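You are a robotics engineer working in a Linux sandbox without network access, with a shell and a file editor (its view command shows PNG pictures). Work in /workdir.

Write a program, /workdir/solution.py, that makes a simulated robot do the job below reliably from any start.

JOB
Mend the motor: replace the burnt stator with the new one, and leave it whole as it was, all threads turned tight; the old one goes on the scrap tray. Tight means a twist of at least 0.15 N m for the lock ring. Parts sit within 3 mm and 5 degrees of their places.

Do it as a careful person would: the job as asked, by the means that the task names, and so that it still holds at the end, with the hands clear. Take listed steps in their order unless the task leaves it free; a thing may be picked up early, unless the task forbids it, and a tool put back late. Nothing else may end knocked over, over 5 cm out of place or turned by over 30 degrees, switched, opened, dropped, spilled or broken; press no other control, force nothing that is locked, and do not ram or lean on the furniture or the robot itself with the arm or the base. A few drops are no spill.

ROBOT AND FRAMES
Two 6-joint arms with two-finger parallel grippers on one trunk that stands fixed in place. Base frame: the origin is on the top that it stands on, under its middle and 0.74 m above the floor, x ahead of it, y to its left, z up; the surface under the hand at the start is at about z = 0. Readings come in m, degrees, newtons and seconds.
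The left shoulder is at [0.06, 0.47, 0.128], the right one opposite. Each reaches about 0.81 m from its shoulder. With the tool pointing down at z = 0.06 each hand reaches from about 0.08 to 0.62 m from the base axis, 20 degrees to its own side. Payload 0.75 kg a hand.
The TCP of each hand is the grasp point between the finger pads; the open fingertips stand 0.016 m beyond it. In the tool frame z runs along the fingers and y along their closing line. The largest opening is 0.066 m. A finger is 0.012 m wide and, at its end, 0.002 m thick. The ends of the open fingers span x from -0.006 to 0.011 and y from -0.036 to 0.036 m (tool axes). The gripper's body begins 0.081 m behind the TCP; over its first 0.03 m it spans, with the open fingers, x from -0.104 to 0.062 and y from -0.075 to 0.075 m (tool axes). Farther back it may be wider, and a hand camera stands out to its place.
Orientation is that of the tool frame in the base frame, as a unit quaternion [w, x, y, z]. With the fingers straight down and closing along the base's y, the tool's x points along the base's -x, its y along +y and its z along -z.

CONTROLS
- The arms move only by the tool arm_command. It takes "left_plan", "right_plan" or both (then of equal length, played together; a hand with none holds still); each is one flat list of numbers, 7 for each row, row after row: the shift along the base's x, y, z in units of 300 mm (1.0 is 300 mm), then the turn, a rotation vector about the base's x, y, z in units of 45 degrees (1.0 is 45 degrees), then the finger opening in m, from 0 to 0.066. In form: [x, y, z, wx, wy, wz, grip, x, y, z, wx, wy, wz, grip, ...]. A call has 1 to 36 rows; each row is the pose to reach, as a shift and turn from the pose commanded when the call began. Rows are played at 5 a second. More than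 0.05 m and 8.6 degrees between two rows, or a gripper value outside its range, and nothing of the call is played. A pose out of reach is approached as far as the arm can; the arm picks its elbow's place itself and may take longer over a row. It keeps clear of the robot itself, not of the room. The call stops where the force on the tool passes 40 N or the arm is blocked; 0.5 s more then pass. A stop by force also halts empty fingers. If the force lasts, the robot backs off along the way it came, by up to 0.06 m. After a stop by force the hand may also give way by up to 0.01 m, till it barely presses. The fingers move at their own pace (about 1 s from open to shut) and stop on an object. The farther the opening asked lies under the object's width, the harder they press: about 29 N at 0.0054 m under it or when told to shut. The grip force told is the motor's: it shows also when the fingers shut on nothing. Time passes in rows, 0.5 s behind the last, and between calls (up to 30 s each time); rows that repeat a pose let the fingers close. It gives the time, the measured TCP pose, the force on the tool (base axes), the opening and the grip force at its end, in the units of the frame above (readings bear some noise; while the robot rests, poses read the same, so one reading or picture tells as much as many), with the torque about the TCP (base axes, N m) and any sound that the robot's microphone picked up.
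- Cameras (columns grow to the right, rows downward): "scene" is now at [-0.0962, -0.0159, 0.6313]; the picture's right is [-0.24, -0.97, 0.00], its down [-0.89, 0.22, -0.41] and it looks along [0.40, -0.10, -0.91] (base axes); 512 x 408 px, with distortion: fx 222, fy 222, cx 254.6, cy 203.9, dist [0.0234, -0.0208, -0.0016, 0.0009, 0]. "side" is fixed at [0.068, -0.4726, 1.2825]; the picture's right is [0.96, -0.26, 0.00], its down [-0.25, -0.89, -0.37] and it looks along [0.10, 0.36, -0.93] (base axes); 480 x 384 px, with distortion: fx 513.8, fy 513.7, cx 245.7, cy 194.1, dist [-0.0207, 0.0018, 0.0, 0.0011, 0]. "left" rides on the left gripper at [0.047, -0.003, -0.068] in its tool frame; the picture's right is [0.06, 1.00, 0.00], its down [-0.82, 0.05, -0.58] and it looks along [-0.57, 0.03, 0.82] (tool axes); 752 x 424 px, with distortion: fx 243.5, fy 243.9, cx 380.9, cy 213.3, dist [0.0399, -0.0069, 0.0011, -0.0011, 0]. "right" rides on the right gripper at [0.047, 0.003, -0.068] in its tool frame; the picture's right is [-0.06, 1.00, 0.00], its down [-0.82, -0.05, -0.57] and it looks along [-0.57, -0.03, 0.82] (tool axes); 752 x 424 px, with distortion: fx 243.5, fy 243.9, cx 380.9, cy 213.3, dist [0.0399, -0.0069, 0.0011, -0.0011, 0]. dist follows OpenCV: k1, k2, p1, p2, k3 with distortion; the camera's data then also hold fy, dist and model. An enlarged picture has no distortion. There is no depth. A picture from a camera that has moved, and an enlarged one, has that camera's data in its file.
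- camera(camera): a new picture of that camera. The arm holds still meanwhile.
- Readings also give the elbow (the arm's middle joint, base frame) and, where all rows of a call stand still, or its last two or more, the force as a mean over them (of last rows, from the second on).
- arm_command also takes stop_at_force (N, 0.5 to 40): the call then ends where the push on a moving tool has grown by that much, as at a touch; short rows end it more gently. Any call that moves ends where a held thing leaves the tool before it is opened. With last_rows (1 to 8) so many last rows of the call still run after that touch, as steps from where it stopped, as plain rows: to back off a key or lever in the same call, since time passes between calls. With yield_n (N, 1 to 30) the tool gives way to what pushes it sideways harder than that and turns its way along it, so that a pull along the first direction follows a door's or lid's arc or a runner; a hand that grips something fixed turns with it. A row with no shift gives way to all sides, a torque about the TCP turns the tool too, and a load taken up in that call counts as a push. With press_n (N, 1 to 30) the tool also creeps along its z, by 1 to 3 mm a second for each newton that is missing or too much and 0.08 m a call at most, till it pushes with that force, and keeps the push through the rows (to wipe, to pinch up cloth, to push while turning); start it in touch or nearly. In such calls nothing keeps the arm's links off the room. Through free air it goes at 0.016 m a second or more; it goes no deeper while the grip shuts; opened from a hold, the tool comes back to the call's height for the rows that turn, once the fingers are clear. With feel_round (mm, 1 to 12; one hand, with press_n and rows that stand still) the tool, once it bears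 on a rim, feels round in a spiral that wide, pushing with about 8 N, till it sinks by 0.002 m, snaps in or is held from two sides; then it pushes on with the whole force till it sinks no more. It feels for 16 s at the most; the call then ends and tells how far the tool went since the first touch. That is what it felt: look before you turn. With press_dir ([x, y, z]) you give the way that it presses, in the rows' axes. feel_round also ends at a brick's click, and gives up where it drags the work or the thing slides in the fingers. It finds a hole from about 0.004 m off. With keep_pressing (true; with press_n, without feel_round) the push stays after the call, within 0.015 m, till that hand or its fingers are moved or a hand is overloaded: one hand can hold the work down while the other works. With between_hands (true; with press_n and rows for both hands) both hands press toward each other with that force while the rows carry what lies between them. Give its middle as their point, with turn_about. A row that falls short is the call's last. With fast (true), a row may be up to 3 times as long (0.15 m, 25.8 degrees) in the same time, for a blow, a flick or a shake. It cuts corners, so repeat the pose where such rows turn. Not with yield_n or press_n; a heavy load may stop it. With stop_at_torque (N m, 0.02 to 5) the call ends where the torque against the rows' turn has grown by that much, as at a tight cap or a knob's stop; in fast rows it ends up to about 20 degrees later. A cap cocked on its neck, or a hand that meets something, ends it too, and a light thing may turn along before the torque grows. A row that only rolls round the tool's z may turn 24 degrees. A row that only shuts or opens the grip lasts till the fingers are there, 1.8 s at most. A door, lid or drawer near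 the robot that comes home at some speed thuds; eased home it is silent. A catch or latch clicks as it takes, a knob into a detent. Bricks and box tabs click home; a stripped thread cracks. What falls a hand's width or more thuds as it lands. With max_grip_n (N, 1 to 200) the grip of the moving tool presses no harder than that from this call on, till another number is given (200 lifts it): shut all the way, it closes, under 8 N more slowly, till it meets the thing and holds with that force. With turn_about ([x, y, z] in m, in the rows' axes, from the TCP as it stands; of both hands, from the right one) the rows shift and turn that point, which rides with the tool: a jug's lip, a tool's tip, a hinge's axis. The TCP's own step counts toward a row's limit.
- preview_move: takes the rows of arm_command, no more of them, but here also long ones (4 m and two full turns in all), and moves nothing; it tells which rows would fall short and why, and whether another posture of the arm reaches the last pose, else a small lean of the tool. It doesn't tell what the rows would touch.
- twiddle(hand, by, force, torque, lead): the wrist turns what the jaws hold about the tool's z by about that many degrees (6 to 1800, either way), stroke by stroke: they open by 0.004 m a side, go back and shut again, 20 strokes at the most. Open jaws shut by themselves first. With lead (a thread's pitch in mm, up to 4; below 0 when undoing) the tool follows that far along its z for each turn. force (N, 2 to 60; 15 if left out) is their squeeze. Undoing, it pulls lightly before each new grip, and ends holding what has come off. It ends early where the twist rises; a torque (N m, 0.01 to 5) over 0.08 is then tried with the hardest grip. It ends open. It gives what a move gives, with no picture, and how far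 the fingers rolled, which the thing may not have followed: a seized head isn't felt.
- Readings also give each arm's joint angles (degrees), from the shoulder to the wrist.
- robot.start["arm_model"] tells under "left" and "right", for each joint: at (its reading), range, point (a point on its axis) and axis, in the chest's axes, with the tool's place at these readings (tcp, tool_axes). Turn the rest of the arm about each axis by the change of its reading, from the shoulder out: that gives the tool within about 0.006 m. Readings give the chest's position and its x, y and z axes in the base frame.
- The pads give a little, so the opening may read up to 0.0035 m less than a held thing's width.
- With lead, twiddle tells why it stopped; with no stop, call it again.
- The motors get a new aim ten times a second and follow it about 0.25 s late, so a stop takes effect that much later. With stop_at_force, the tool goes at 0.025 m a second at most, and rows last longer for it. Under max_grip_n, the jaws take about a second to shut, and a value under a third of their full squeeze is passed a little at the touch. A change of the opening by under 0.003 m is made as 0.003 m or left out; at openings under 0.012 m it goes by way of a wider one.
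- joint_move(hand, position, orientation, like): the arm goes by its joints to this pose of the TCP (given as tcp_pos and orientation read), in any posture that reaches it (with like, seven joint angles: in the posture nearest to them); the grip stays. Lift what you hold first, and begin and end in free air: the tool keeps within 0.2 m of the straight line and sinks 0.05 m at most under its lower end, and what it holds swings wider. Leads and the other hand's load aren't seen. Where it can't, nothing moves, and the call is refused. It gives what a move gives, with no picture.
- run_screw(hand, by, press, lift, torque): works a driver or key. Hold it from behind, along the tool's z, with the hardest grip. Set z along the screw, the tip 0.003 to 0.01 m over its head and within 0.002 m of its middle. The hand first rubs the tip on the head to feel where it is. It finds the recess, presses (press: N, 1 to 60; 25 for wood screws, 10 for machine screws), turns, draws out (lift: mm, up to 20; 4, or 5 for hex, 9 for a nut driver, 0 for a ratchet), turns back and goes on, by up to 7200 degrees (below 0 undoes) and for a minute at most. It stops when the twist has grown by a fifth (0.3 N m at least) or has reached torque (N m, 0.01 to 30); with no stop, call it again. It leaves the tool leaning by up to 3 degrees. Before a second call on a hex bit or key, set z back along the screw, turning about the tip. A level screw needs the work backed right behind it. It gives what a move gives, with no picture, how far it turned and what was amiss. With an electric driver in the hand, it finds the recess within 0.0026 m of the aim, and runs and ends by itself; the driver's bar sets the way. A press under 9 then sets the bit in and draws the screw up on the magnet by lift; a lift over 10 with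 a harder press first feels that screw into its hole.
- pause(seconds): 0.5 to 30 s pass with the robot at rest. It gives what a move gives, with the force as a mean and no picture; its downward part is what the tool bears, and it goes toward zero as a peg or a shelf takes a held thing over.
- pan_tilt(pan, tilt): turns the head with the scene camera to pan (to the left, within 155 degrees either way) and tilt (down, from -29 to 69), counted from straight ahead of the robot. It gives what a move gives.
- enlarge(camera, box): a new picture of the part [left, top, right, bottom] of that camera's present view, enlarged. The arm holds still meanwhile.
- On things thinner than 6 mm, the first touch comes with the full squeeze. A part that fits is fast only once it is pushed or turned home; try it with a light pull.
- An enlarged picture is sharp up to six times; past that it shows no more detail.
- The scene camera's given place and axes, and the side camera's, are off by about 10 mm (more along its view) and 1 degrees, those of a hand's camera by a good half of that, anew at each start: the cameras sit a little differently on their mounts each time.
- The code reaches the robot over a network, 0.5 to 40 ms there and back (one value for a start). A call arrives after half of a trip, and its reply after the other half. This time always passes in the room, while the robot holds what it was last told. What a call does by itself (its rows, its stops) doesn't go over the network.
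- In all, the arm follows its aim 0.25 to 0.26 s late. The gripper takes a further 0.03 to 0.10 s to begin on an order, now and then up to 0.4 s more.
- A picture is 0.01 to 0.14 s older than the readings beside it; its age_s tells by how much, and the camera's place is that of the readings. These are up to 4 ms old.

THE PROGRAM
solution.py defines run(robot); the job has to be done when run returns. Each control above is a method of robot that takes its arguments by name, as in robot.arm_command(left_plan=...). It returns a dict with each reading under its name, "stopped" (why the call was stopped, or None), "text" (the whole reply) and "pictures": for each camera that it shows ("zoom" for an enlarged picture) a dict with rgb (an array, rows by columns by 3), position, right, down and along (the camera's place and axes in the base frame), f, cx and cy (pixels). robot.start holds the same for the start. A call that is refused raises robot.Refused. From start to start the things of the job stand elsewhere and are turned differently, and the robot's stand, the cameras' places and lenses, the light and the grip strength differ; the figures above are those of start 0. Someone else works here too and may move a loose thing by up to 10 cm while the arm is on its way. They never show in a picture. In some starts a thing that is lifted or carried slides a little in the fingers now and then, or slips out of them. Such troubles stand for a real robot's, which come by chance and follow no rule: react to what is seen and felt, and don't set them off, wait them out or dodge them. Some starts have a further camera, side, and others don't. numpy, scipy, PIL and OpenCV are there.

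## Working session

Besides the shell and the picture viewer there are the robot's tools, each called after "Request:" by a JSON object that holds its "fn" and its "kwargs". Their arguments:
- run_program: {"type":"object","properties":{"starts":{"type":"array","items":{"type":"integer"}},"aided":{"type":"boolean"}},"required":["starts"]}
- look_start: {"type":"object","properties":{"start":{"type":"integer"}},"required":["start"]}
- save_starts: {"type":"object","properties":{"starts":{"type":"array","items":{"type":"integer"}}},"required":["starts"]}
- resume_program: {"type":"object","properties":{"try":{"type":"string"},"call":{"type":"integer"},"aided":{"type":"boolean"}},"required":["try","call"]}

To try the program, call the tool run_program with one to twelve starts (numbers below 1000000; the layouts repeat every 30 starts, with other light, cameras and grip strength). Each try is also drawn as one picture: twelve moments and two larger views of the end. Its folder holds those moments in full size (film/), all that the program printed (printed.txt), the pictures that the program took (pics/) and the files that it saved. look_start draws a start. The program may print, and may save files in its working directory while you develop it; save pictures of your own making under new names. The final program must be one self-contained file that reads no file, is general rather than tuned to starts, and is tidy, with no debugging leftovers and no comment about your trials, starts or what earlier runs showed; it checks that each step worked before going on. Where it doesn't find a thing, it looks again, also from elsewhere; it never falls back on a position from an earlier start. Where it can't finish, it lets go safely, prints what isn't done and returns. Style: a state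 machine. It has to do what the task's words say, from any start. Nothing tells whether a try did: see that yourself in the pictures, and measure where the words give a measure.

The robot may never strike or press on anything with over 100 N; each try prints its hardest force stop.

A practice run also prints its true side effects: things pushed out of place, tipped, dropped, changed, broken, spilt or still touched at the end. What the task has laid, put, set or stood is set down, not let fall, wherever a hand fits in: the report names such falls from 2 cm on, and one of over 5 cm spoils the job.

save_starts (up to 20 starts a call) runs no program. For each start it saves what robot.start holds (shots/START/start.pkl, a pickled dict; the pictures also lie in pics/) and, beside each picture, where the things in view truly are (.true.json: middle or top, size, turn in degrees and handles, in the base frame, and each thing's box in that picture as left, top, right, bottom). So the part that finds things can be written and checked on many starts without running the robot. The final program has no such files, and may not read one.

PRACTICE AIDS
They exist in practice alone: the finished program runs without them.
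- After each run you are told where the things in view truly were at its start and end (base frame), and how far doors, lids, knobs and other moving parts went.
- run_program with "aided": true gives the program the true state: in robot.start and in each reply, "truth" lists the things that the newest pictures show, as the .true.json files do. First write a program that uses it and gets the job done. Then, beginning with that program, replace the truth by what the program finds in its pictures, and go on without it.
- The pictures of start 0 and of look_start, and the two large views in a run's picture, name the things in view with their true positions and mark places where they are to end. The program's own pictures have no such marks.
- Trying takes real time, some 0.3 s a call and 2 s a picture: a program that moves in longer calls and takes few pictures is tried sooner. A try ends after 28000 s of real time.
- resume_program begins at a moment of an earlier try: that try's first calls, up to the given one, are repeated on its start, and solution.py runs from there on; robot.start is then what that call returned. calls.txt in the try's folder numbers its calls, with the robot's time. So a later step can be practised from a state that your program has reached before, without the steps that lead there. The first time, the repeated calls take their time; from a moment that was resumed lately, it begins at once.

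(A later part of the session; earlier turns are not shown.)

```bash
cd /workdir && cat src/f_arm.py; cat src/a_geom.py; cat dev.sh build.sh; cat dv.py
```

```text
# ---------------------------------------------------------------- an arm with its hand and camera

OPEN = 0.066
DOWN = frame(np.diag([-1.0, 1.0, -1.0]))
SLACK = np.radians([0.27, 0.47, 0.37, 0.13, 0.09, 0.16])    # how far a joint's aim leads before it moves


class Trouble(Exception):
    """A step didn't work; the message tells what was seen or felt."""


class Eye:
    """A camera of the robot."""

    def __init__(self, robot, name):
        self.robot, self.name = robot, name

    def look(self):
        return View(self.robot.camera(camera=self.name)["pictures"][self.name])

    def closer(self, view, points):
        """The picture and, if it shows more, an enlargement round some points of the camera's frame."""
        pixels, size = view.project(points), np.array([view.width, view.height], float)
        low, high = np.clip([pixels.min(0), pixels.max(0)], 0, size)
        share = max((1.1 * (high - low) / size).max(), 1 / 6)
        if share > 0.7:
            return [view]
        corner = np.clip((low + high - share * size) / 2, 0, (1 - share) * size)
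        box = [int(round(pixel)) for pixel in (*corner, *(corner + share * size))]
        return [view, View(self.robot.enlarge(camera=self.name, box=box)["pictures"]["zoom"])]

    def cover(self):
        return Stencil()


class Head(Eye):
    def __init__(self, robot):
        super().__init__(robot, "scene")
        self.told, self.error = np.eye(4), np.eye(4)

    def look(self):
        view = super().look()
        self.told = view.pose
        return view

    def camera(self):
        return self.told @ self.error


def hand_pose(place, yaw, tilt=0.0):
    """Fingertips' middle at a place, the camera looking toward yaw, the fingers leaning that way by tilt."""
    return shift(*place) @ turn(EZ, yaw) @ turn(EY, -tilt) @ DOWN @ shift(*-TIP)


def yaw_of(tool):
    return heading(tool[:3, 1]) - 90


def raised(T, height):
    return shift(0, 0, height) @ T


class Arm(Eye):
    """Keeps an estimate of where the hand truly is, and moves it through the joints' friction."""

    def __init__(self, robot, name):
        super().__init__(robot, name)
        start = robot.start
        self.chain = Chain(start["arm_model"][name], frame(np.array(start["chest axes"]).T, start["chest position"]))
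        self.offsets, self.bias, self.anchored = np.zeros(6), np.eye(4), False
        self.held, self.hold, self.span, self.snapped = None, np.eye(4), 0.0, False
        self.read(start)
        self.aim, self.before, self.slack, self.grip = self.joints, self.joints, np.zeros(6), OPEN
        self.tool_in_camera = inv(View(start["pictures"][name]).pose) @ self.chain.pose(self.joints)

    def read(self, reply):
        w, x, y, z = reply[self.name + "_orientation"]
        told = frame(Rotation.from_quat([x, y, z, w]).as_matrix(), reply[self.name + "_tcp_pos"])
        joints = np.radians(reply[self.name + "_joint angles"])[Chain.JOINTS]
        T, J = self.chain.forward(joints)
        weight = np.array([5, 5, 5, 0.5, 0.5, 0.5])
        self.joints = joints + np.linalg.lstsq(np.vstack([J * weight[:, None], np.eye(6)]),
                                               np.r_[difference(told, T) * weight, np.zeros(6)], rcond=None)[0]
        self.opening = reply[self.name + "_grip_width"]
        self.force = np.array(reply[self.name + "_ft_force"])
        self.torque = np.array(reply[self.name + "_torque"])
        self.snapped |= any(sound in str(reply.get("heard")) for sound in ("snap", "click"))
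        self.carry()
        return reply

    def carry(self):
        if self.held:
            self.held.pose = self.pose() @ self.hold

    def pose(self, joints=None):
        return self.bias @ self.chain.pose((self.joints if joints is None else joints) + self.offsets)

    def tip(self):
        return apply(self.pose(), TIP)

    def camera(self):
        return self.pose() @ inv(self.tool_in_camera)

    def bearing(self, tool):
        return heading(apply(tool, WRIST) - self.chain.shoulder)

    def roll(self, tool):
        """The hand's yaw, counted from the way that the arm points."""
        return wrap(yaw_of(tool) - self.bearing(tool))

    def reach(self, tool):
        """How far (m) a pose is within the arm's reach; below zero if it is beyond."""
        wrist = apply(inv(self.bias) @ tool, WRIST) - self.chain.shoulder
        flat, swing = np.hypot(*wrist[:2]), heading(wrist) - np.degrees(self.offsets[0]) * self.chain.axes[0, 2]
        span = np.linalg.norm(wrist)
        pitch = np.arctan2(wrist[2], flat) - np.arccos(min(span / self.chain.length, 1))
        bend = np.degrees(np.arccos(tool[:3, 2] @ (np.cos(pitch) * toward(heading(wrist)) + np.sin(pitch) * EZ)))
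        return min(self.chain.length - 0.021 - span, flat - 0.22, flat * np.radians(SWING - abs(swing)),
                   0.004 * (122 - bend), 0.002 * (168 - abs(self.roll(tool)) - lean(tool @ DOWN)))

    def anchor(self, true_pose):
        """Takes over a measured pose of the tool, and explains what it can by offsets of the joints."""
        spread = np.radians([1.0, 1.0, 1.0, 2.0, 2.0, 4.0])
        noise = np.r_[0.008, 0.008, 0.003, np.radians([0.2, 0.2, 1.0])]
        for _ in range(3):
            T, J = self.chain.forward(self.joints + self.offsets)
            A = np.vstack([J / noise[:, None], np.diag(1 / spread)])
            self.offsets = self.offsets + np.linalg.lstsq(
                A, np.r_[difference(true_pose, T) / noise, -self.offsets / spread], rcond=None)[0]
        self.bias, self.anchored = true_pose @ inv(self.chain.pose(self.joints + self.offsets)), True
        self.carry()

    def solve(self, poses):
        """Joint angles for poses that follow one another."""
        way, limits = [self.joints + self.offsets], self.chain.range + self.offsets[:, None]
        for pose in poses:
            way.append(self.chain.solve(inv(self.bias) @ pose, way[-1], limits))
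        return [joints - self.offsets for joints in way[1:]]

    def between(self, start, end, shares):
        """Poses on the way from one to another, with the wrist rolling the way round that its range allows."""
        yaws = [self.bearing(T) + self.roll(T) for T in (start, end)]
        leans = [rotvec(turn(EZ, -yaw) @ T @ inv(DOWN)) for yaw, T in zip(yaws, (start, end))]
        return [shift(*((1 - s) * start[:3, 3] + s * end[:3, 3])) @ turn(EZ, (1 - s) * yaws[0] + s * yaws[1])
                @ frame(rot((1 - s) * leans[0] + s * leans[1])) @ DOWN for s in shares]

    def line(self, start, end, step=0.03):
        angle = abs(self.roll(end) - self.roll(start)) + abs(self.bearing(end) - self.bearing(start))
        angle = max(angle, np.degrees(np.linalg.norm(difference(end, start)[3:])))
        count = int(np.ceil(max(np.linalg.norm(end[:3, 3] - start[:3, 3]) / step, angle / 7, 1e-3)))
        return self.between(start, end, np.arange(1, count + 1) / count)

    def play(self, way, onward=False):
        """Sends joint angles as rows, each led by what is left of the joint's dead band. Any stop is trouble.

        The rows start from where the joints are, or onward from where they were last sent, as in contact.
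        """
        if not onward:
            stuck = np.clip(1 - np.sign(self.slack) * (self.joints - self.before) / np.radians(0.15), 0, 1)
            self.slack = np.clip(self.slack + stuck * (self.aim - self.joints), -SLACK, SLACK)
            self.aim = self.before = self.joints
        origin, lead, rows = self.chain.pose(self.aim), np.zeros(6), []
        for joints in way:
            step = joints - self.aim
            wanted = np.clip(step / np.radians(0.06), -1, 1) * SLACK
            taken = np.where((wanted - self.slack) * step > 0, wanted - self.slack, 0) * (abs(step) > np.radians(0.02))
            self.aim, self.slack, lead = joints, self.slack + taken, lead + taken
            move = difference(self.chain.pose(joints + lead), origin)
            rows += [*(move[:3] / 0.3), *(np.degrees(move[3:]) / 45), self.grip]
        reply = self.read(self.robot.arm_command(**{self.name + "_plan": [float(x) for x in rows]}))
        short = np.linalg.norm(self.miss(self.pose(self.aim))[:3]) > 0.02
        if reply["stopped"] or short and any("out of reach" in key for key in reply):
            self.aim, self.slack = self.joints, np.zeros(6)
            raise Trouble(f"the {self.name} arm was stopped: {reply['stopped'] or 'the pose is out of its reach'}")

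    def follow(self, poses):
        """Goes through poses and comes to rest."""
        way = self.solve(poses)
        way += way[-1:]
        for count, rows in enumerate(np.array_split(way, int(np.ceil(len(way) / 30)))):
            self.play(rows, onward=count > 0)

    def move(self, target, step=0.03):
        self.follow(self.line(self.pose(), target, step))

    def miss(self, target, point=TIP):
        now = self.pose()
        return np.r_[apply(target, point) - apply(now, point), difference(target, now)[3:]]

    def jacobian(self, point):
        T, J = self.chain.forward(self.joints + self.offsets)
        J[:3] += np.cross(J[3:].T, T[:3, :3] @ point).T
        return J

    def settle(self, target, point=TIP, within=0.0007, degrees=0.8, height=0.0012, tries=6):
        """Brings a point that rides with the tool to its target; the wrist trims what the big joints can't."""
        weight = 1 / np.r_[within, within, height, [np.radians(degrees)] * 3]
        for _ in range(tries):
            miss = self.miss(target, point) * weight
            if max(np.linalg.norm(part) for part in np.split(miss, [2, 3])) < 1:
                return True
            J = self.jacobian(point)
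            A, choices = J * weight[:, None], []
            for still in range(8):
                free = np.array([not still & 1, not still & 2, not still & 4, True, True, True])
                step = np.zeros(6)
                step[free] = np.linalg.solve(A[:, free].T @ A[:, free] + 2e3 * np.eye(free.sum()), A[:, free].T @ miss)
                step = np.clip(self.joints + step, *self.chain.range.T) - self.joints
                choices.append((np.sum((A @ step - miss) ** 2) + 0.25 * free.sum(), step))
            step = best(choices)[1]
            size = max(np.linalg.norm(J[:3] @ step) / 0.025, np.linalg.norm(J[3:] @ step) / np.radians(5), 1)
            self.play([self.joints + step / size] * 3)
        return False

    def steer(self, target, point, drop):
        """One short step: the arm sinks by drop while the wrist brings a point over its target."""
        step = self.solve([raised(self.pose(), -drop)])[0] - self.joints
        weight = 1 / np.r_[0.0003, 0.0003, np.radians(1)]
        A, miss = self.jacobian(point)[[0, 1, 5], 3:] * weight[:, None], self.miss(target, point)[[0, 1, 5]] * weight
        step[3:] += 0.7 * np.linalg.solve(A.T @ A + 2e3 * np.eye(3), A.T @ miss)
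        self.play([self.joints + step] * 2)

    def relax(self):
        """Takes back what the arm was sent beyond where it has got to, so that it stops pushing."""
        self.play([(self.aim + self.joints) / 2] + [self.joints] * 2, onward=True)

        self.grip = opening
        self.play([self.aim] * 2, onward=True)

    def feel(self, way, force, distance):
        """Goes up (way 1) or down (-1) in short steps till it is held back by a force or hears a snap. Tells if so.

        In a firm push the wrist gives way to sideways forces, so that the push stays straight.
        """
        start, free, was, self.snapped = self.pose(), None, self.tip()[2], False
        for step in range(1, int(distance / 0.002) + 1):
            self.play(self.solve([raised(start, 0.002 * way * step)]), onward=step > 1)
            against, height = -way * self.force[2], self.tip()[2]
            behind_aim = way * (self.pose(self.aim) - self.pose())[2, 3]
            if self.snapped or against > 35:
                return True
            if free is None or way * (height - was) > 0.0012:
                free = against if free is None else min(against, free + 1.0)
            elif against - free > force or behind_aim > 0.003 + force / 700:
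                return True
            elif against - free > 6:
                wrist = shift(*apply(start, WRIST))
                start = wrist @ frame(rot(0.003 * np.cross(self.force, EZ))) @ inv(wrist) @ start
            was = height
        return False

    def holds(self):
        """Whether the fingers are as far apart as what they were shut on is wide."""
        return self.span - 0.004 < self.opening < self.span + 0.002

    def cover(self):
        return finger_cover(self.tool_in_camera, self.opening)
"""Mends the motor on the thrust stand: the burnt stator goes on the scrap tray, the new one into its place.

Things are found by fitting models of their edges to pictures. The arms' readings are too coarse to assemble by, so a
hand is measured against the stand with its own camera whenever it works there. The state machine is the class Job.
"""

import enum
import itertools
import typing

import cv2
import numpy as np
from scipy import ndimage
from scipy.spatial.transform import Rotation

MM = 0.001
EX, EY, EZ = np.eye(3)


# ---------------------------------------------------------------- geometry

def rot(vector):
    return Rotation.from_rotvec(vector).as_matrix()


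def rotvec(matrix):
    return Rotation.from_matrix(matrix[:3, :3]).as_rotvec()


def frame(rotation=None, origin=(0, 0, 0)):
    T = np.eye(4)
    if rotation is not None:
        T[:3, :3] = rotation
    T[:3, 3] = origin
    return T


def shift(x, y, z):
    return frame(None, (x, y, z))


def turn(axis, degrees):
    return frame(rot(np.asarray(axis, float) * np.radians(degrees)))


def inv(T):
    return frame(T[:3, :3].T, -T[:3, :3].T @ T[:3, 3])


def apply(T, points):
    return np.asarray(points, float) @ T[:3, :3].T + T[:3, 3]


def difference(a, b):
    """Shift and turn, in the base frame's axes, that take pose b to pose a."""
    return np.concatenate([a[:3, 3] - b[:3, 3], rotvec(a[:3, :3] @ b[:3, :3].T)])


def unit(v):
    return v / (np.linalg.norm(v, axis=-1, keepdims=True) + 1e-12)


def heading(v):
    return np.degrees(np.arctan2(v[1], v[0]))


def toward(degrees):
    return np.array([np.cos(np.radians(degrees)), np.sin(np.radians(degrees)), 0.0])


def wrap(degrees, period=360.0):
    return (degrees + period / 2) % period - period / 2


def lean(T):
    """Angle between a frame's z axis and the vertical, in degrees."""
    return np.degrees(np.arccos(np.clip(T[2, 2], -1, 1)))


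def best(choices):
    """Of tuples that begin with a cost, the cheapest."""
    return min(choices, key=lambda choice: choice[0])

#!/bin/bash
# usage: dev.sh STOP MAXTRY [RUN CALL] [extra files]
cd /workdir; R=None; [ -n "$3" ] && [ "$3" != "-" ] && R="('$3',$4)"
(cat src/*.py harness.py "${@:5}"; echo "STOP='$1'; MAXTRY=$2; RESUME=$R") > solution.py; python3 -m py_compile solution.py
#!/bin/bash
cd /workdir; cat src/*.py "$@" > solution.py; python3 -m py_compile solution.py
import json, pickle, glob, sys, os
import numpy as np, cv2
np.set_printoptions(precision=4, suppress=True, linewidth=170)
for f in sorted(glob.glob('/workdir/src/*.py')):
    exec(compile(open(f).read(),f,'exec'))
from montage import montage
def loadpic(path):
    d=json.load(open(path[:-4]+'.json')); d['rgb']=cv2.imread(path)[...,::-1].copy(); return d
def loadview(path): return View(loadpic(path))
def quatT(p,q): return frame(Rotation.from_quat([q[1],q[2],q[3],q[0]]).as_matrix(),p)
def bgr(v): return np.ascontiguousarray(v.rgb[...,::-1]).astype(np.uint8)
def crop(v,box,k=4,grid=10):
    x0,y0,x1,y1=box; im=cv2.resize(bgr(v)[y0:y1,x0:x1],None,fx=k,fy=k,interpolation=cv2.INTER_CUBIC)
    for x in range(-(-x0//grid)*grid,x1,grid): cv2.putText(im,str(x),(int((x-x0+.5)*k),10),0,0.3,(0,0,255)); cv2.line(im,(int((x-x0+.5)*k),0),(int((x-x0+.5)*k),5),(0,0,255))
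    for y in range(-(-y0//grid)*grid,y1,grid): cv2.putText(im,str(y),(6,int((y-y0+.5)*k)),0,0.3,(0,0,255)); cv2.line(im,(0,int((y-y0+.5)*k)),(5,int((y-y0+.5)*k)),(0,0,255))
    return im
def overlay(view, edges, T, im=None, k=1, col=(255,0,255), covered=None):
    if im is None: im=cv2.resize(bgr(view),None,fx=k,fy=k,interpolation=cv2.INTER_CUBIC)
    edges=in_sight(view,edges,T,covered)
    if len(edges):
        for p in view.project(apply(T,edges.points)):
            cv2.circle(im,tuple(int(round(((x+.5)*k-.5)*8)) for x in p),10,col,-1,cv2.LINE_AA,3)
    return im
from scipy.optimize import least_squares
def bundle(obs, make, p0, free, rounds=(5,3,3), verbose=True):
    """obs: list of dict(views,T,cov); make(p)->model(eye)."""
    p=dict(p0)
    for reach in rounds:
        data=[]
        for o in obs:
            eye=inv(o['T'])[:3,3]; mk=o.get('make',make)
            e=mk(p)(eye); e.idx=np.arange(len(e))
            for v in o['views']:
                part=in_sight(v,e,o['T'],o.get('cov'))
                if len(part)==0: continue
                at,n,cl=find_edges(v,part,o['T'],max(2.5,reach*.001*v.focal[0]))
                data.append((o,eye,v,part.idx,at,n,cl,len(e),part.colour))
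        def res(pp,Ts):
            out=[]
            for o,eye,v,idx,at,n,cl,N,_ in data:
                e=o.get('make',make)(pp)(eye)
                if len(e)!=N: out.append(None); continue
                out.append(((v.project(apply(Ts[id(o)],e.points[idx]))-at)*n).sum(1))
            return out
        Ts={id(o):o['T'] for o in obs}
        r0=res(p,Ts); off=np.cumsum([0]+[len(r) for r in r0]); J=np.zeros((off[-1],len(free)+6*len(obs)))
        for k,name in enumerate(free):
            pp=dict(p); pp[name]+=1e-7
            for i,r in enumerate(res(pp,Ts)):
                if r is not None: J[off[i]:off[i+1],k]=(r-r0[i])/1e-7
        oi={id(o):i for i,o in enumerate(obs)}
        for k in range(6):
            for i,r in enumerate(res(p,{a:nudge(T,1e-6*np.eye(6)[k]) for a,T in Ts.items()})):
                J[off[i]:off[i+1],len(free)+6*oi[id(data[i][0])]+k]=(r-r0[i])/1e-6
        r=np.concatenate(r0); cl=np.concatenate([d[6] for d in data]); x=np.zeros(J.shape[1])
        reg=np.r_[np.full(len(free),1/.003**2),np.concatenate([1/np.array(o.get('sig',[.02]*3+[.1]*3))**2 for o in obs])]
        for s in (3,2,1.2,.8,.8):
            w=cl/(1+((r+J@x)/s)**2)**2
            H=J.T@(J*w[:,None])+np.diag(reg); x=-np.linalg.solve(H,J.T@(w*r))
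        for k,name in enumerate(free): p[name]+=x[k]
        for i,o in enumerate(obs): o['T']=nudge(o['T'],x[len(free)+6*i:][:6])
    sd=np.sqrt(np.diag(np.linalg.inv(H))); rr=r+J@x; names=np.concatenate([d[8] for d in data])
    if verbose:
        print({n:f'{p[n]*1000:.2f}+-{sd[k]*1000:.2f}' for k,n in enumerate(free)})
        print({str(n):(round(float(((np.abs(rr)<1.5)&(cl>.3))[names==n].mean()),2),round(float(np.median(np.abs(rr[names==n]))),2)) for n in np.unique(names)})
    return p
def loadlog(run):
    L=pickle.load(open(run+'/log.pkl','rb')); fs=[f for f in sorted(glob.glob(run+'/pics/*.png')) if '/000_' not in f]
    assert len(fs)==len(L),(len(fs),len(L))
    for l,f in zip(L,fs): l['view']=loadview(f); l['file']=f
    return L
def loadrec(run):
    L=pickle.load(open(run+'/rec.pkl','rb'))
    for l in L:
        vs=[]
        for d in l['views']:
            v=View.__new__(View); v.__dict__=dict(d); v.rgb=d['rgb'].astype(np.float32); v.height,v.width=v.rgb.shape[:2]; v.maps={}; vs.append(v)
        l['views']=vs
    return L
class _U(pickle.Unpickler):
    def persistent_load(s,p): return None if p=='robot' else globals()[p]
Chain.length=.606
def loadjob(run,tag='*'): return _U(open(sorted(glob.glob(f'{run}/job_{tag}*.pkl'))[0],'rb')).load()[0]
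def truth(i): return {t['name']:t for t in json.load(open(f'shots/{i%30}/pics/000_scene.true.json'))['things'] if 'centre' in t}
def recs(run):
    L=pickle.load(open(run+'/rec.pkl','rb')); fs=[f for f in sorted(glob.glob(run+'/pics/*.png'),key=lambda f:int(f.split('/')[-1].split('_')[0])) if '/000_' not in f]
    cs=[(int(l.split()[0]),l.split()[3]) for l in open(run+'/calls.txt') if l[0].isdigit() and l.split()[3] in ('camera','enlarge')]
    cs=cs[-len(fs):]
    for l in L:
        k=max(i for i,(c,_) in enumerate(cs) if c<=l['call']); j=k
        while cs[j][1]!='camera': j-=1
        l['files']=[fs[j]]+([fs[k]] if k>j else [])
    return L
def roomof(l):
    room=Room([np.array([.06,.47,.128]),np.array([.06,-.47,.128])])
    for t in [room.stand,room.scrap,room.spares,room.leaflet]+room.parts: t.pose=l['room'].get(type(t).__name__)
    return room
def showfit(view,model,T,covered,im=None):
    e=in_sight(view,model(inv(T)[:3,3]),T,covered); im=bgr(view) if im is None else im
    if not len(e): return im
    at,n,cl=find_edges(view,e,T,2.5); p=view.project(apply(T,e.points)); ok=(cl>.3)&(abs(((p-at)*n).sum(1))<1.5)
    for q,o in zip(p,ok): cv2.circle(im,tuple(int(round(x*8)) for x in q),10,(0,255,0) if o else (255,0,255),-1,cv2.LINE_AA,3)
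    return im
```

```bash
cd /workdir && cat harness.py; cat src/c_fit.py; ls runs/070_start6011 | head -60
```

```text
# ================= development harness
import pickle, io, time, glob, os, traceback
np.set_printoptions(precision=4, suppress=True, linewidth=200)
_print=print
def print(*a,**k):
    with open('log.txt','a') as f: _print(*a,**k,file=f)
    if a and str(a[0]).startswith(('Trying','Not done','!')) and not str(a[0]).endswith(': drop.'): _print(*[str(x)[:150] for x in a],**k)
H=dict(robot=None,calls=0,truth={},fits=[])
class Counting:
    def __init__(s,robot): s.r=robot; s.start=robot.start; s.Refused=robot.Refused
    def __getattr__(s,name):
        def f(**kw):
            H['calls']+=1; r=getattr(s.r,name)(**kw)
            if isinstance(r.get('truth'),list):
                for t in r['truth']:
                    if 'centre' in t: H['truth'][t['name']]=t
            if 'time' in r: H['t']=r['time']
            for l in r.get('text','').split('\n'):
                if l.startswith(('heard','stopped')) or 'out of reach' in l: print(f"      [{H['calls']}] {l[:200]} {r.get('heard')!r}")
            return r
        return f
class Pk(pickle.Pickler):
    def persistent_id(s,o):
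        if o is H['robot']: return 'robot'
        if isinstance(o,type) and globals().get(o.__name__) is o: return o.__name__
class Unpk(pickle.Unpickler):
    def persistent_load(s,p): return H['robot'] if p=='robot' else globals()[p]
def keep(job,tag):
    tr=job.trouble; job.trouble=None
    Pk(open(f"job_{H['calls']}_{tag}.pkl",'wb')).dump((job,tr and (str(tr),getattr(tr,'thing',None)))); job.trouble=tr
def mm(v): return (np.asarray(v)*1000).round(1)
def brief(a):
    T=a.pose(); s=f"{a.name[0]} tip={mm(a.tip())} roll={a.roll(T):.0f} lean={np.degrees(rotvec(turn(EZ,-yaw_of(T))@T@inv(DOWN)))[:2].round(1)} F={a.force} w={a.opening}"
    if a.held: s+=f' part={mm(a.held.place)} lean {lean(a.held.pose):.1f} yaw {a.held.yaw:.1f}'
    return s
def spy(cls,name,after,before=None):
    orig=getattr(cls,name)
    def f(*a,**k):
        pre=before(*a,**k) if before else None
        H['fits']=[] if cls is Sight and (name!='hold' or len(a)<3) else H['fits']
        r=orig(*a,**k); s=after(pre,r,*a,**k)
        if s: print(f"  [{H['calls']}] {name}: {s}")
        return r
    setattr(cls,name,f)
_refine=refine
def refine(views,model,*a,**k):
    f=_refine(views,model,*a,**k); H['fits'].append(f); f.of=type(getattr(model,'__self__',None)).__name__; H['views']=views; return f
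def shares(): return f"{max([f.share() for f in H['fits'][-3:]],default=0):.2f}/{len(H['fits'])} shown {H['fits'][-1].shown if H['fits'] else 0:.2f}"
REC=[]
def rec(tag,eye,thing,pre):
    if H.get('record') and 'views' in H:
        REC.append(dict(tag=tag,call=H['calls'],hand=eye.name,thing=type(thing).__name__,pre=pre,pose=thing.pose,cam=eye.camera(),tic=getattr(eye,'tool_in_camera',None),opening=getattr(eye,'opening',0),
            room={type(t).__name__:t.pose for t in H['job'].room.things()}))
        pickle.dump(REC,open('rec.pkl','wb'))
def ty():
    T=H['truth']; r=H['job'].room
    return f" <true {wrap(T['new stator']['yaw']-T['thrust stand']['yaw'],30):.0f} bel {wrap(r.new.yaw-r.stand.yaw,30):.0f}>" if 'new stator' in T and 'thrust stand' in T and r.new.pose is not None and H['job'].step.name in('FIT_STATOR','TIGHTEN') else ''
def th(t): return f'{t.name} '+('-' if t.pose is None else f'{mm(t.place)} yaw {t.yaw:.1f}')+ty()
def cp(t): return None if t.pose is None else t.pose.copy()
def mv(p,t): return '' if p is None else f'moved {mm(t.place-p[:3,3])}'
spy(Sight,'search',lambda p,r,s,eye,v,t,*a,**k:(rec('search',eye,t,p),f'{eye.name} {bool(r)} {shares()} {th(t)} {mv(p,t)}')[1],lambda s,eye,v,t,*a,**k:cp(t))
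spy(Sight,'locate',lambda p,r,s,a,t,*x:(rec('locate',a,t,p),f'{r} {shares()} {th(t)} {mv(p,t)}')[1],lambda s,a,t,*x:cp(t))
spy(Sight,'fingers',lambda p,r,s,a:f'{a.name} {r.share():.2f} {mm(difference(r.pose,p)[:3])}',lambda s,a:a.tool_in_camera)
spy(Sight,'stand',lambda p,r,s,a,*x:(rec('stand',a,s.room.stand,p),f"{[f for f in H['fits'] if f.of=='Stand'][-1].share():.2f}/{len(H['fits'])} corr {mm(difference(a.pose(),p)[:3])} {np.degrees(difference(a.pose(),p)[3:]).round(1)} {th(s.room.stand)}")[1],lambda s,a,*x:a.pose())
spy(Sight,'hold',lambda p,r,s,a,*x:None if x and len(x[0])<2 and H['fits'][-1].share()>.7 else (rec('hold',a,a.held,p),f"{H['fits'][-1].share():.2f} {mm(difference(a.hold,p)[:3])} {np.degrees(difference(a.hold,p)[3:]).round(1)} {brief(a)}")[1],lambda s,a,*x:a.hold)
spy(Worker,'fly',lambda p,r,s,a,g:f'miss {mm(a.miss(g)[:3])} '+brief(a))
spy(Worker,'grip',lambda p,r,s,a,part,g:f'{g.side:.0f} tilt {g.tilt} w {g.width} hold {mm(apply(a.hold,part.grip*EZ)-TIP)} '+brief(a))
spy(Worker,'release',lambda p,r,s,a,h:p,lambda s,a,h:brief(a))
def trace(a): H['trace'].append(f"{a.held.place[2]*1000:.1f}:{a.force[2]:.0f}" if a.held else '')
_play=Arm.play
def play(a,*x,**k):
    r=_play(a,*x,**k)
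    if H.get('mode')=='feel' and a.held: H['trace'].append(f"{a.held.place[2]*1000:.1f}:{a.force[2]:.0f}")
    if H.get('mode')=='settle': H['trace'].append(f"\n       miss {mm(a.miss(*H['target'])[:3])} lag {np.degrees(a.aim-a.joints).round(2)} moved {np.degrees(a.joints-a.before).round(2)} slack {np.degrees(a.slack).round(2)} F={a.force}")
    if H.get('mode')=='enter' and a.held: e=mm(a.held.place-H['job'].room.stand.place-a.held.entry*EZ); H['trace'].append(f"({e[0]},{e[1]},{e[2]}){a.force[2]:.0f}")
    return r
Arm.play=play
def begin(m):
    def f(*a,**k): H['mode']=m; H['trace']=[]
    return f
def end(p,r,*a,**k): H['mode']=None; return f'{r} '+' '.join(H['trace'])
def bs(a,target,point=TIP,**k): H['mode']='settle'; H['target']=(target,point); H['trace']=[f'miss {mm(a.miss(target,point)[:3])}']
def es(p,r,a,*x,**k):
    H['mode']=None; m=a.miss(*H['target'])
    return None if r or np.linalg.norm(m[:3])<(H.get('settle') or .003) else ' '.join(H['trace'])
spy(Arm,'settle',es,bs)
spy(Arm,'feel',end,begin('feel')); spy(Worker,'enter',end,begin('enter'))
_twist=Worker.twist
def twist(s,a,start,angles,l):
    r=_twist(s,a,start,angles,l); print(f"{angles[-1]:.0f}:{a.torque[2]:.2f}/{r*1000:.1f}",end=' '); return r
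Worker.twist=twist
def run(robot):
    R=H['robot']=Counting(robot); H['record']=True
    if RESUME:
        job,tr=Unpk(open(glob.glob(f'/workdir/runs/{RESUME[0]}/job_{RESUME[1]}_*.pkl')[0],'rb')).load(); H['calls']=RESUME[1]
        for a in job.arms: a.snapped=False; a.__dict__.setdefault('span',a.held.width if a.held else 0)
        for p in job.room.parts: p.__dict__.setdefault('missed',[])
        for a in job.arms: a.chain.range[0]=np.radians([-SWING,SWING]); a.chain.range[2,0]=np.radians(STRETCH)
        if tr: job.trouble=Lost(tr[1]) if tr[1] else Trouble(tr[0])
    else: job=Job(R)
    H['job']=job; t0=time.time()
    if 'custom' in globals(): return custom(job)
    while job.state is not State.END and job.state.name!=STOP and job.attempts<MAXTRY and H['calls']<2500:
        print(f"== {job.state.name} call {H['calls']} t={H.get('t')} real {time.time()-t0:.0f}s cpu {time.process_time():.0f}s"); job.advance(); keep(job,job.state.name)
    print(f"!== {job.state.name} call {H['calls']} t={H.get('t')} real {time.time()-t0:.0f}s cpu {time.process_time():.0f}s")
    for t in job.room.things(): print('  believed',th(t))

# ---------------------------------------------------------------- fitting a model's edges to pictures

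class Edges:
    """Points on a model's edges: place, direction, the way to the inside, and the inside's colour.

    The colour "any" takes an edge of any colours; "wire" is the middle line of a wire of some radius.
    """

    def __init__(self, points=(), along=(), inward=(), colour=""):
        self.points = np.asarray(points, float).reshape(-1, 3)
        self.along = np.broadcast_to(np.asarray(along, float).reshape(-1, 3), self.points.shape)
        self.inward = np.broadcast_to(np.asarray(inward, float).reshape(-1, 3), self.points.shape)
        self.colour = np.full(len(self.points), colour, "U10")
        self.radius = np.zeros(len(self.points))

    def __len__(self):
        return len(self.points)

    def __add__(self, other):
        both = Edges()
        both.__dict__ = {k: np.concatenate([v, other.__dict__[k]]) for k, v in self.__dict__.items()}
        return both

    def __getitem__(self, keep):
        part = Edges()
        part.__dict__ = {k: v[keep] for k, v in self.__dict__.items()}
        return part

    def seen(self, view, T):
        """Pixels of the points and the picture's normals there, which point to the inside."""
        at = view.project(apply(T, self.points))
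        tangent = unit(view.project(apply(T, self.points + 1e-4 * self.along)) - at)
        normal = tangent[:, ::-1] * (1, -1)
        side = ((view.project(apply(T, self.points + 1e-4 * self.inward)) - at) * normal).sum(1)
        return at, normal * np.where(side < 0, -1, 1)[:, None]


def line(a, b, inward, colour, count):
    a, b = np.asarray(a, float), np.asarray(b, float)
    return Edges(a + (np.arange(count)[:, None] + 0.5) / count * (b - a), unit(b - a), inward, colour)


def circle(radius, z, colour, count=36, middle=(0, 0)):
    angle = (np.arange(count) + 0.5) * 2 * np.pi / count
    out = np.stack([np.cos(angle), np.sin(angle), 0 * angle], 1)
    return Edges(radius * out + (middle[0], middle[1], z), np.cross(EZ, out), -out, colour)


def wire(edges, radius):
    edges.radius[:] = radius
    return edges


def outline(eye, radius, low, high, colour, count, middle=(0, 0), bevel=0.0):
    """The silhouette of an upright cylinder as seen from the eye."""
    foot = np.array([middle[0], middle[1], 0.0])
    off = (eye - foot) * (1, 1, 0)
    edges = Edges()
    for z, sign in ((high, 1), (low, -1)):
        rim = circle(radius - bevel, z - sign * bevel, colour, count, middle)
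        sight = unit(eye - rim.points)
        normal = unit(np.cross(rim.along, sight))
        normal *= np.sign((normal * (sign * EZ - rim.inward)).sum(1))[:, None]
        faces_eye = (-rim.inward * sight).sum(1) > 0
        rim.points = rim.points + bevel * normal
        edges += rim[faces_eye != ((eye[2] - z) * sign > 0)]
    if np.linalg.norm(off) > 1.05 * radius:
        half = np.degrees(np.arccos(radius / np.linalg.norm(off)))
        for sign in (1, -1):
            out = toward(heading(off) + sign * half)
            steps = max(2, int(count * (high - low) / (8 * radius)))
            edges += line(foot + radius * out + (low + bevel) * EZ, foot + radius * out + (high - bevel) * EZ,
                          -out, colour, steps)
    return edges


def behind(eye, points, solids):
    """Which points are hidden from the eye. Solids: (x, y, radius, low, high) or (lowest corner, highest corner)."""
    hidden = np.zeros(len(points), bool)
    way = eye - points
    way[np.abs(way) < 1e-9] = 1e-9
    start = 0.0012 / np.linalg.norm(way, axis=1)
    for solid in solids:
        if len(solid) == 2:
            ends = (np.asarray(solid, float)[:, None] - points) / way
            enter, leave = ends.min(0).max(1), ends.max(0).min(1)
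        else:
            x, y, radius, low, high = solid
            ends = (np.array([[low], [high]]) - points[:, 2]) / way[:, 2]
            off = points[:, :2] - (x, y)
            a, b = (way[:, :2] ** 2).sum(1), (off * way[:, :2]).sum(1)
            root = np.sqrt(np.maximum(b * b - a * ((off ** 2).sum(1) - radius ** 2), 0))
            enter, leave = np.maximum(ends.min(0), (-b - root) / a), np.minimum(ends.max(0), (root - b) / a)
        hidden |= np.minimum(leave, 1) > np.maximum(enter, start) + 1e-6
    return hidden


def profile(view, image, at, normal, offsets):
    """The picture along each point's normal, smoothed a little along the edge."""
    spots, side = at[:, None] + offsets[..., None] * normal[:, None], normal[:, None, ::-1] * (1, -1)
    return sum(view.sample(image, spots + k * side) for k in (-1.5, 0, 1.5)) / 3


def edge_response(view, colour, at, normal, offsets):
    """How much the picture, at offsets along each point's normal, looks like an edge with that colour inside."""
    image = view.map(colour.lstrip("-"))
    change = profile(view, image, at, normal, offsets + 1) - profile(view, image, at, normal, offsets - 1)
    return np.linalg.norm(change, axis=2) if colour == "any" else -change if colour[0] == "-" else change


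def find_edges(view, edges, T, reach):
    """For each point: the pixel where the nearest clear edge was found, the normal, and how clear it is."""
    at, normal = edges.seen(view, T)
    offsets = np.arange(-np.ceil(reach), np.ceil(reach) + 0.1, 0.5)
    response, wires = np.zeros((len(edges), len(offsets))), edges.colour == "wire"
    for colour in np.unique(edges.colour[~wires]):
        these = edges.colour == colour
        response[these] = edge_response(view, colour, at[these], normal[these], offsets)
    if wires.any():
        half = np.maximum(edges.radius * view.focal[0] / apply(T, edges.points)[:, 2], 1.3)[wires, None]
        sides = [edge_response(view, "any", at[wires], normal[wires], offsets + k * half) for k in (-1, 1)]
        response[wires] = np.sqrt(sides[0] * sides[1])
    peak = (response[:, 1:-1] >= response[:, :-2]) & (response[:, 1:-1] > response[:, 2:])
    merit = np.sqrt(np.maximum(response[:, 1:-1], 0)) * peak * np.exp(-0.5 * (offsets[1:-1] / reach) ** 2)
    chosen = merit.argmax(1) + 1
    clear = np.clip((response[np.arange(len(edges)), chosen] - 0.03) / 0.07, 0, 1) * (merit.max(1) > 0)
    at = at + offsets[chosen, None] * normal
    return at + (edge_middle(view, at, normal) * ~wires)[:, None] * normal, normal, clear


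def edge_middle(view, at, normal):
    """How far along the normal the raw colour is half way from one side's to the other's."""
    steps = np.arange(-3, 3.1, 0.5)
    colours = profile(view, view.rgb, at, normal, steps)
    change = colours[:, -3:].mean(1) - colours[:, :3].mean(1)
    slope = np.maximum(((colours[:, 2:] - colours[:, :-2]) * change[:, None]).sum(2), 0) ** 2 + 1e-6
    return (slope * steps[1:-1]).sum(1) / slope.sum(1)


def nudge(T, step):
    return T @ frame(rot(step[3:]), step[:3])


def in_sight(view, edges, T, covered):
    points = apply(T, edges.points)
    pixels = view.project(points)
    keep = view.inside(pixels, 4) & (points[:, 2] > 0.02)
    return edges[keep & ~covered(points) if covered else keep]


class Fit:
    """A model's pose in the camera's frame, how much of its edges is in sight, and which of those agree."""

    def __init__(self, pose, shown, agree):
        self.pose, self.shown, self.agree = pose, shown, agree

    def share(self):
        return float(self.agree.mean()) if len(self.agree) >= 6 else 0.0


def refine(views, model, guess, slack, reaches, covered=None, prior=None):
    """Moves a model (a function of the eye's place) from a guess onto its edges in views from one camera place.

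    slack: how far the prior pose may be off along and about the model's axes (m, degrees).
    reaches: how far to search in each round, as an angle in thousandths of a radian.
    """
    prior, T = guess if prior is None else prior, guess
    stiffness = 1 / np.concatenate([slack[:3], np.radians(slack[3:])]) ** 2
    shown, agree = 0.0, []
    for reach in reaches:
        edges, found = model(inv(T)[:3, 3]), []
        for view in views:
            part = in_sight(view, edges, T, covered)
            if len(part):
                pixels = float(np.clip(reach * 0.001 * view.focal[0], 2.5, 60))
                found.append((view, part, pixels) + find_edges(view, part, T, pixels))
        if not found:
            break

        def misses(pose):
            return np.concatenate([((view.project(apply(pose, part.points)) - at) * normal).sum(1)
                                   for view, part, _, at, normal, _ in found])

        clear = np.concatenate([item[5] for item in found])
        limit = np.concatenate([np.full(len(item[1]), item[2]) for item in found])
        trust = np.concatenate([np.where((item[1].colour == "any") & (reach > 7), 0.05, 1) for item in found])
        for narrowing in (1.0, 0.7, 0.5, 0.35):
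            miss = misses(T)
            J = np.stack([(misses(nudge(T, 1e-5 * e)) - miss) / 1e-5 for e in np.eye(6)], 1)
            weight = trust * clear / (1 + (miss / np.maximum(0.5 * limit * narrowing, 0.7)) ** 2) ** 2
            away = inv(prior) @ T
            normal_matrix = J.T @ (J * weight[:, None]) + np.diag(stiffness)
            pull = J.T @ (weight * miss) + stiffness * np.concatenate([away[:3, 3], rotvec(away)])
            T = nudge(T, -np.linalg.solve(normal_matrix, pull))
        shown = max(len(item[1]) for item in found) / len(edges)
        agree = (clear > 0.3) & (np.abs(misses(T)) < 1.5)
    return Fit(T, shown, agree)


def best_shift(view, model, T, span, covered=None):
    """Slides a model across the picture by up to span (an angle in radians); gives the best pose and its score."""
    edges = in_sight(view, model(inv(T)[:3, 3]), T, covered)
    if len(edges) < 8:
        return T, 0.0
    at, normal = edges.seen(view, T)
    size = span * view.focal[0]
    shrink = max(1.0, size / 30)
    grid = np.stack(np.meshgrid(*[np.arange(-size, size + 1, shrink)] * 2), -1).reshape(-1, 2)
    score = np.zeros(len(grid))
    for colour in np.unique(edges.colour):
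        if colour in ("any", "wire"):
            continue
        these = edges.colour == colour
        image = cv2.GaussianBlur(view.map(colour.lstrip("-")), (0, 0), shrink) * (-1 if colour[0] == "-" else 1)
        spots, across = at[these] + grid[:, None], 2 * shrink * normal[these]
        score += np.clip(view.sample(image, spots + across) - view.sample(image, spots - across), -0.1, 0.3).sum(1)
    middle = apply(T, edges.points).mean(0)
    target = view.rays(view.project(middle) + grid[score.argmax()]) * middle[2]
    return shift(*(target - middle)) @ T, float(score.max() / len(edges))

calls.txt
film
film.png
job_189_SCRAP_STATOR.pkl
job_18_GUARD_OFF.pkl
job_223_FIT_STATOR.pkl
job_273_RING_ON.pkl
job_315_TIGHTEN.pkl
job_359_RECOVER.pkl
job_454_TIGHTEN.pkl
job_465_RECOVER.pkl
job_477_TIGHTEN.pkl
job_488_RECOVER.pkl
job_499_TIGHTEN.pkl
job_504_RECOVER.pkl
job_508_TIGHTEN.pkl
job_516_RECOVER.pkl
job_527_TIGHTEN.pkl
job_540_RECOVER.pkl
job_544_TIGHTEN.pkl
job_552_RECOVER.pkl
job_55_ROTOR_OFF.pkl
job_579_TIGHTEN.pkl
job_587_RECOVER.pkl
job_591_LET_GO.pkl
job_593_END.pkl
job_90_RING_OFF.pkl
log.txt
pics
printed.txt
rec.pkl
solution.py
```

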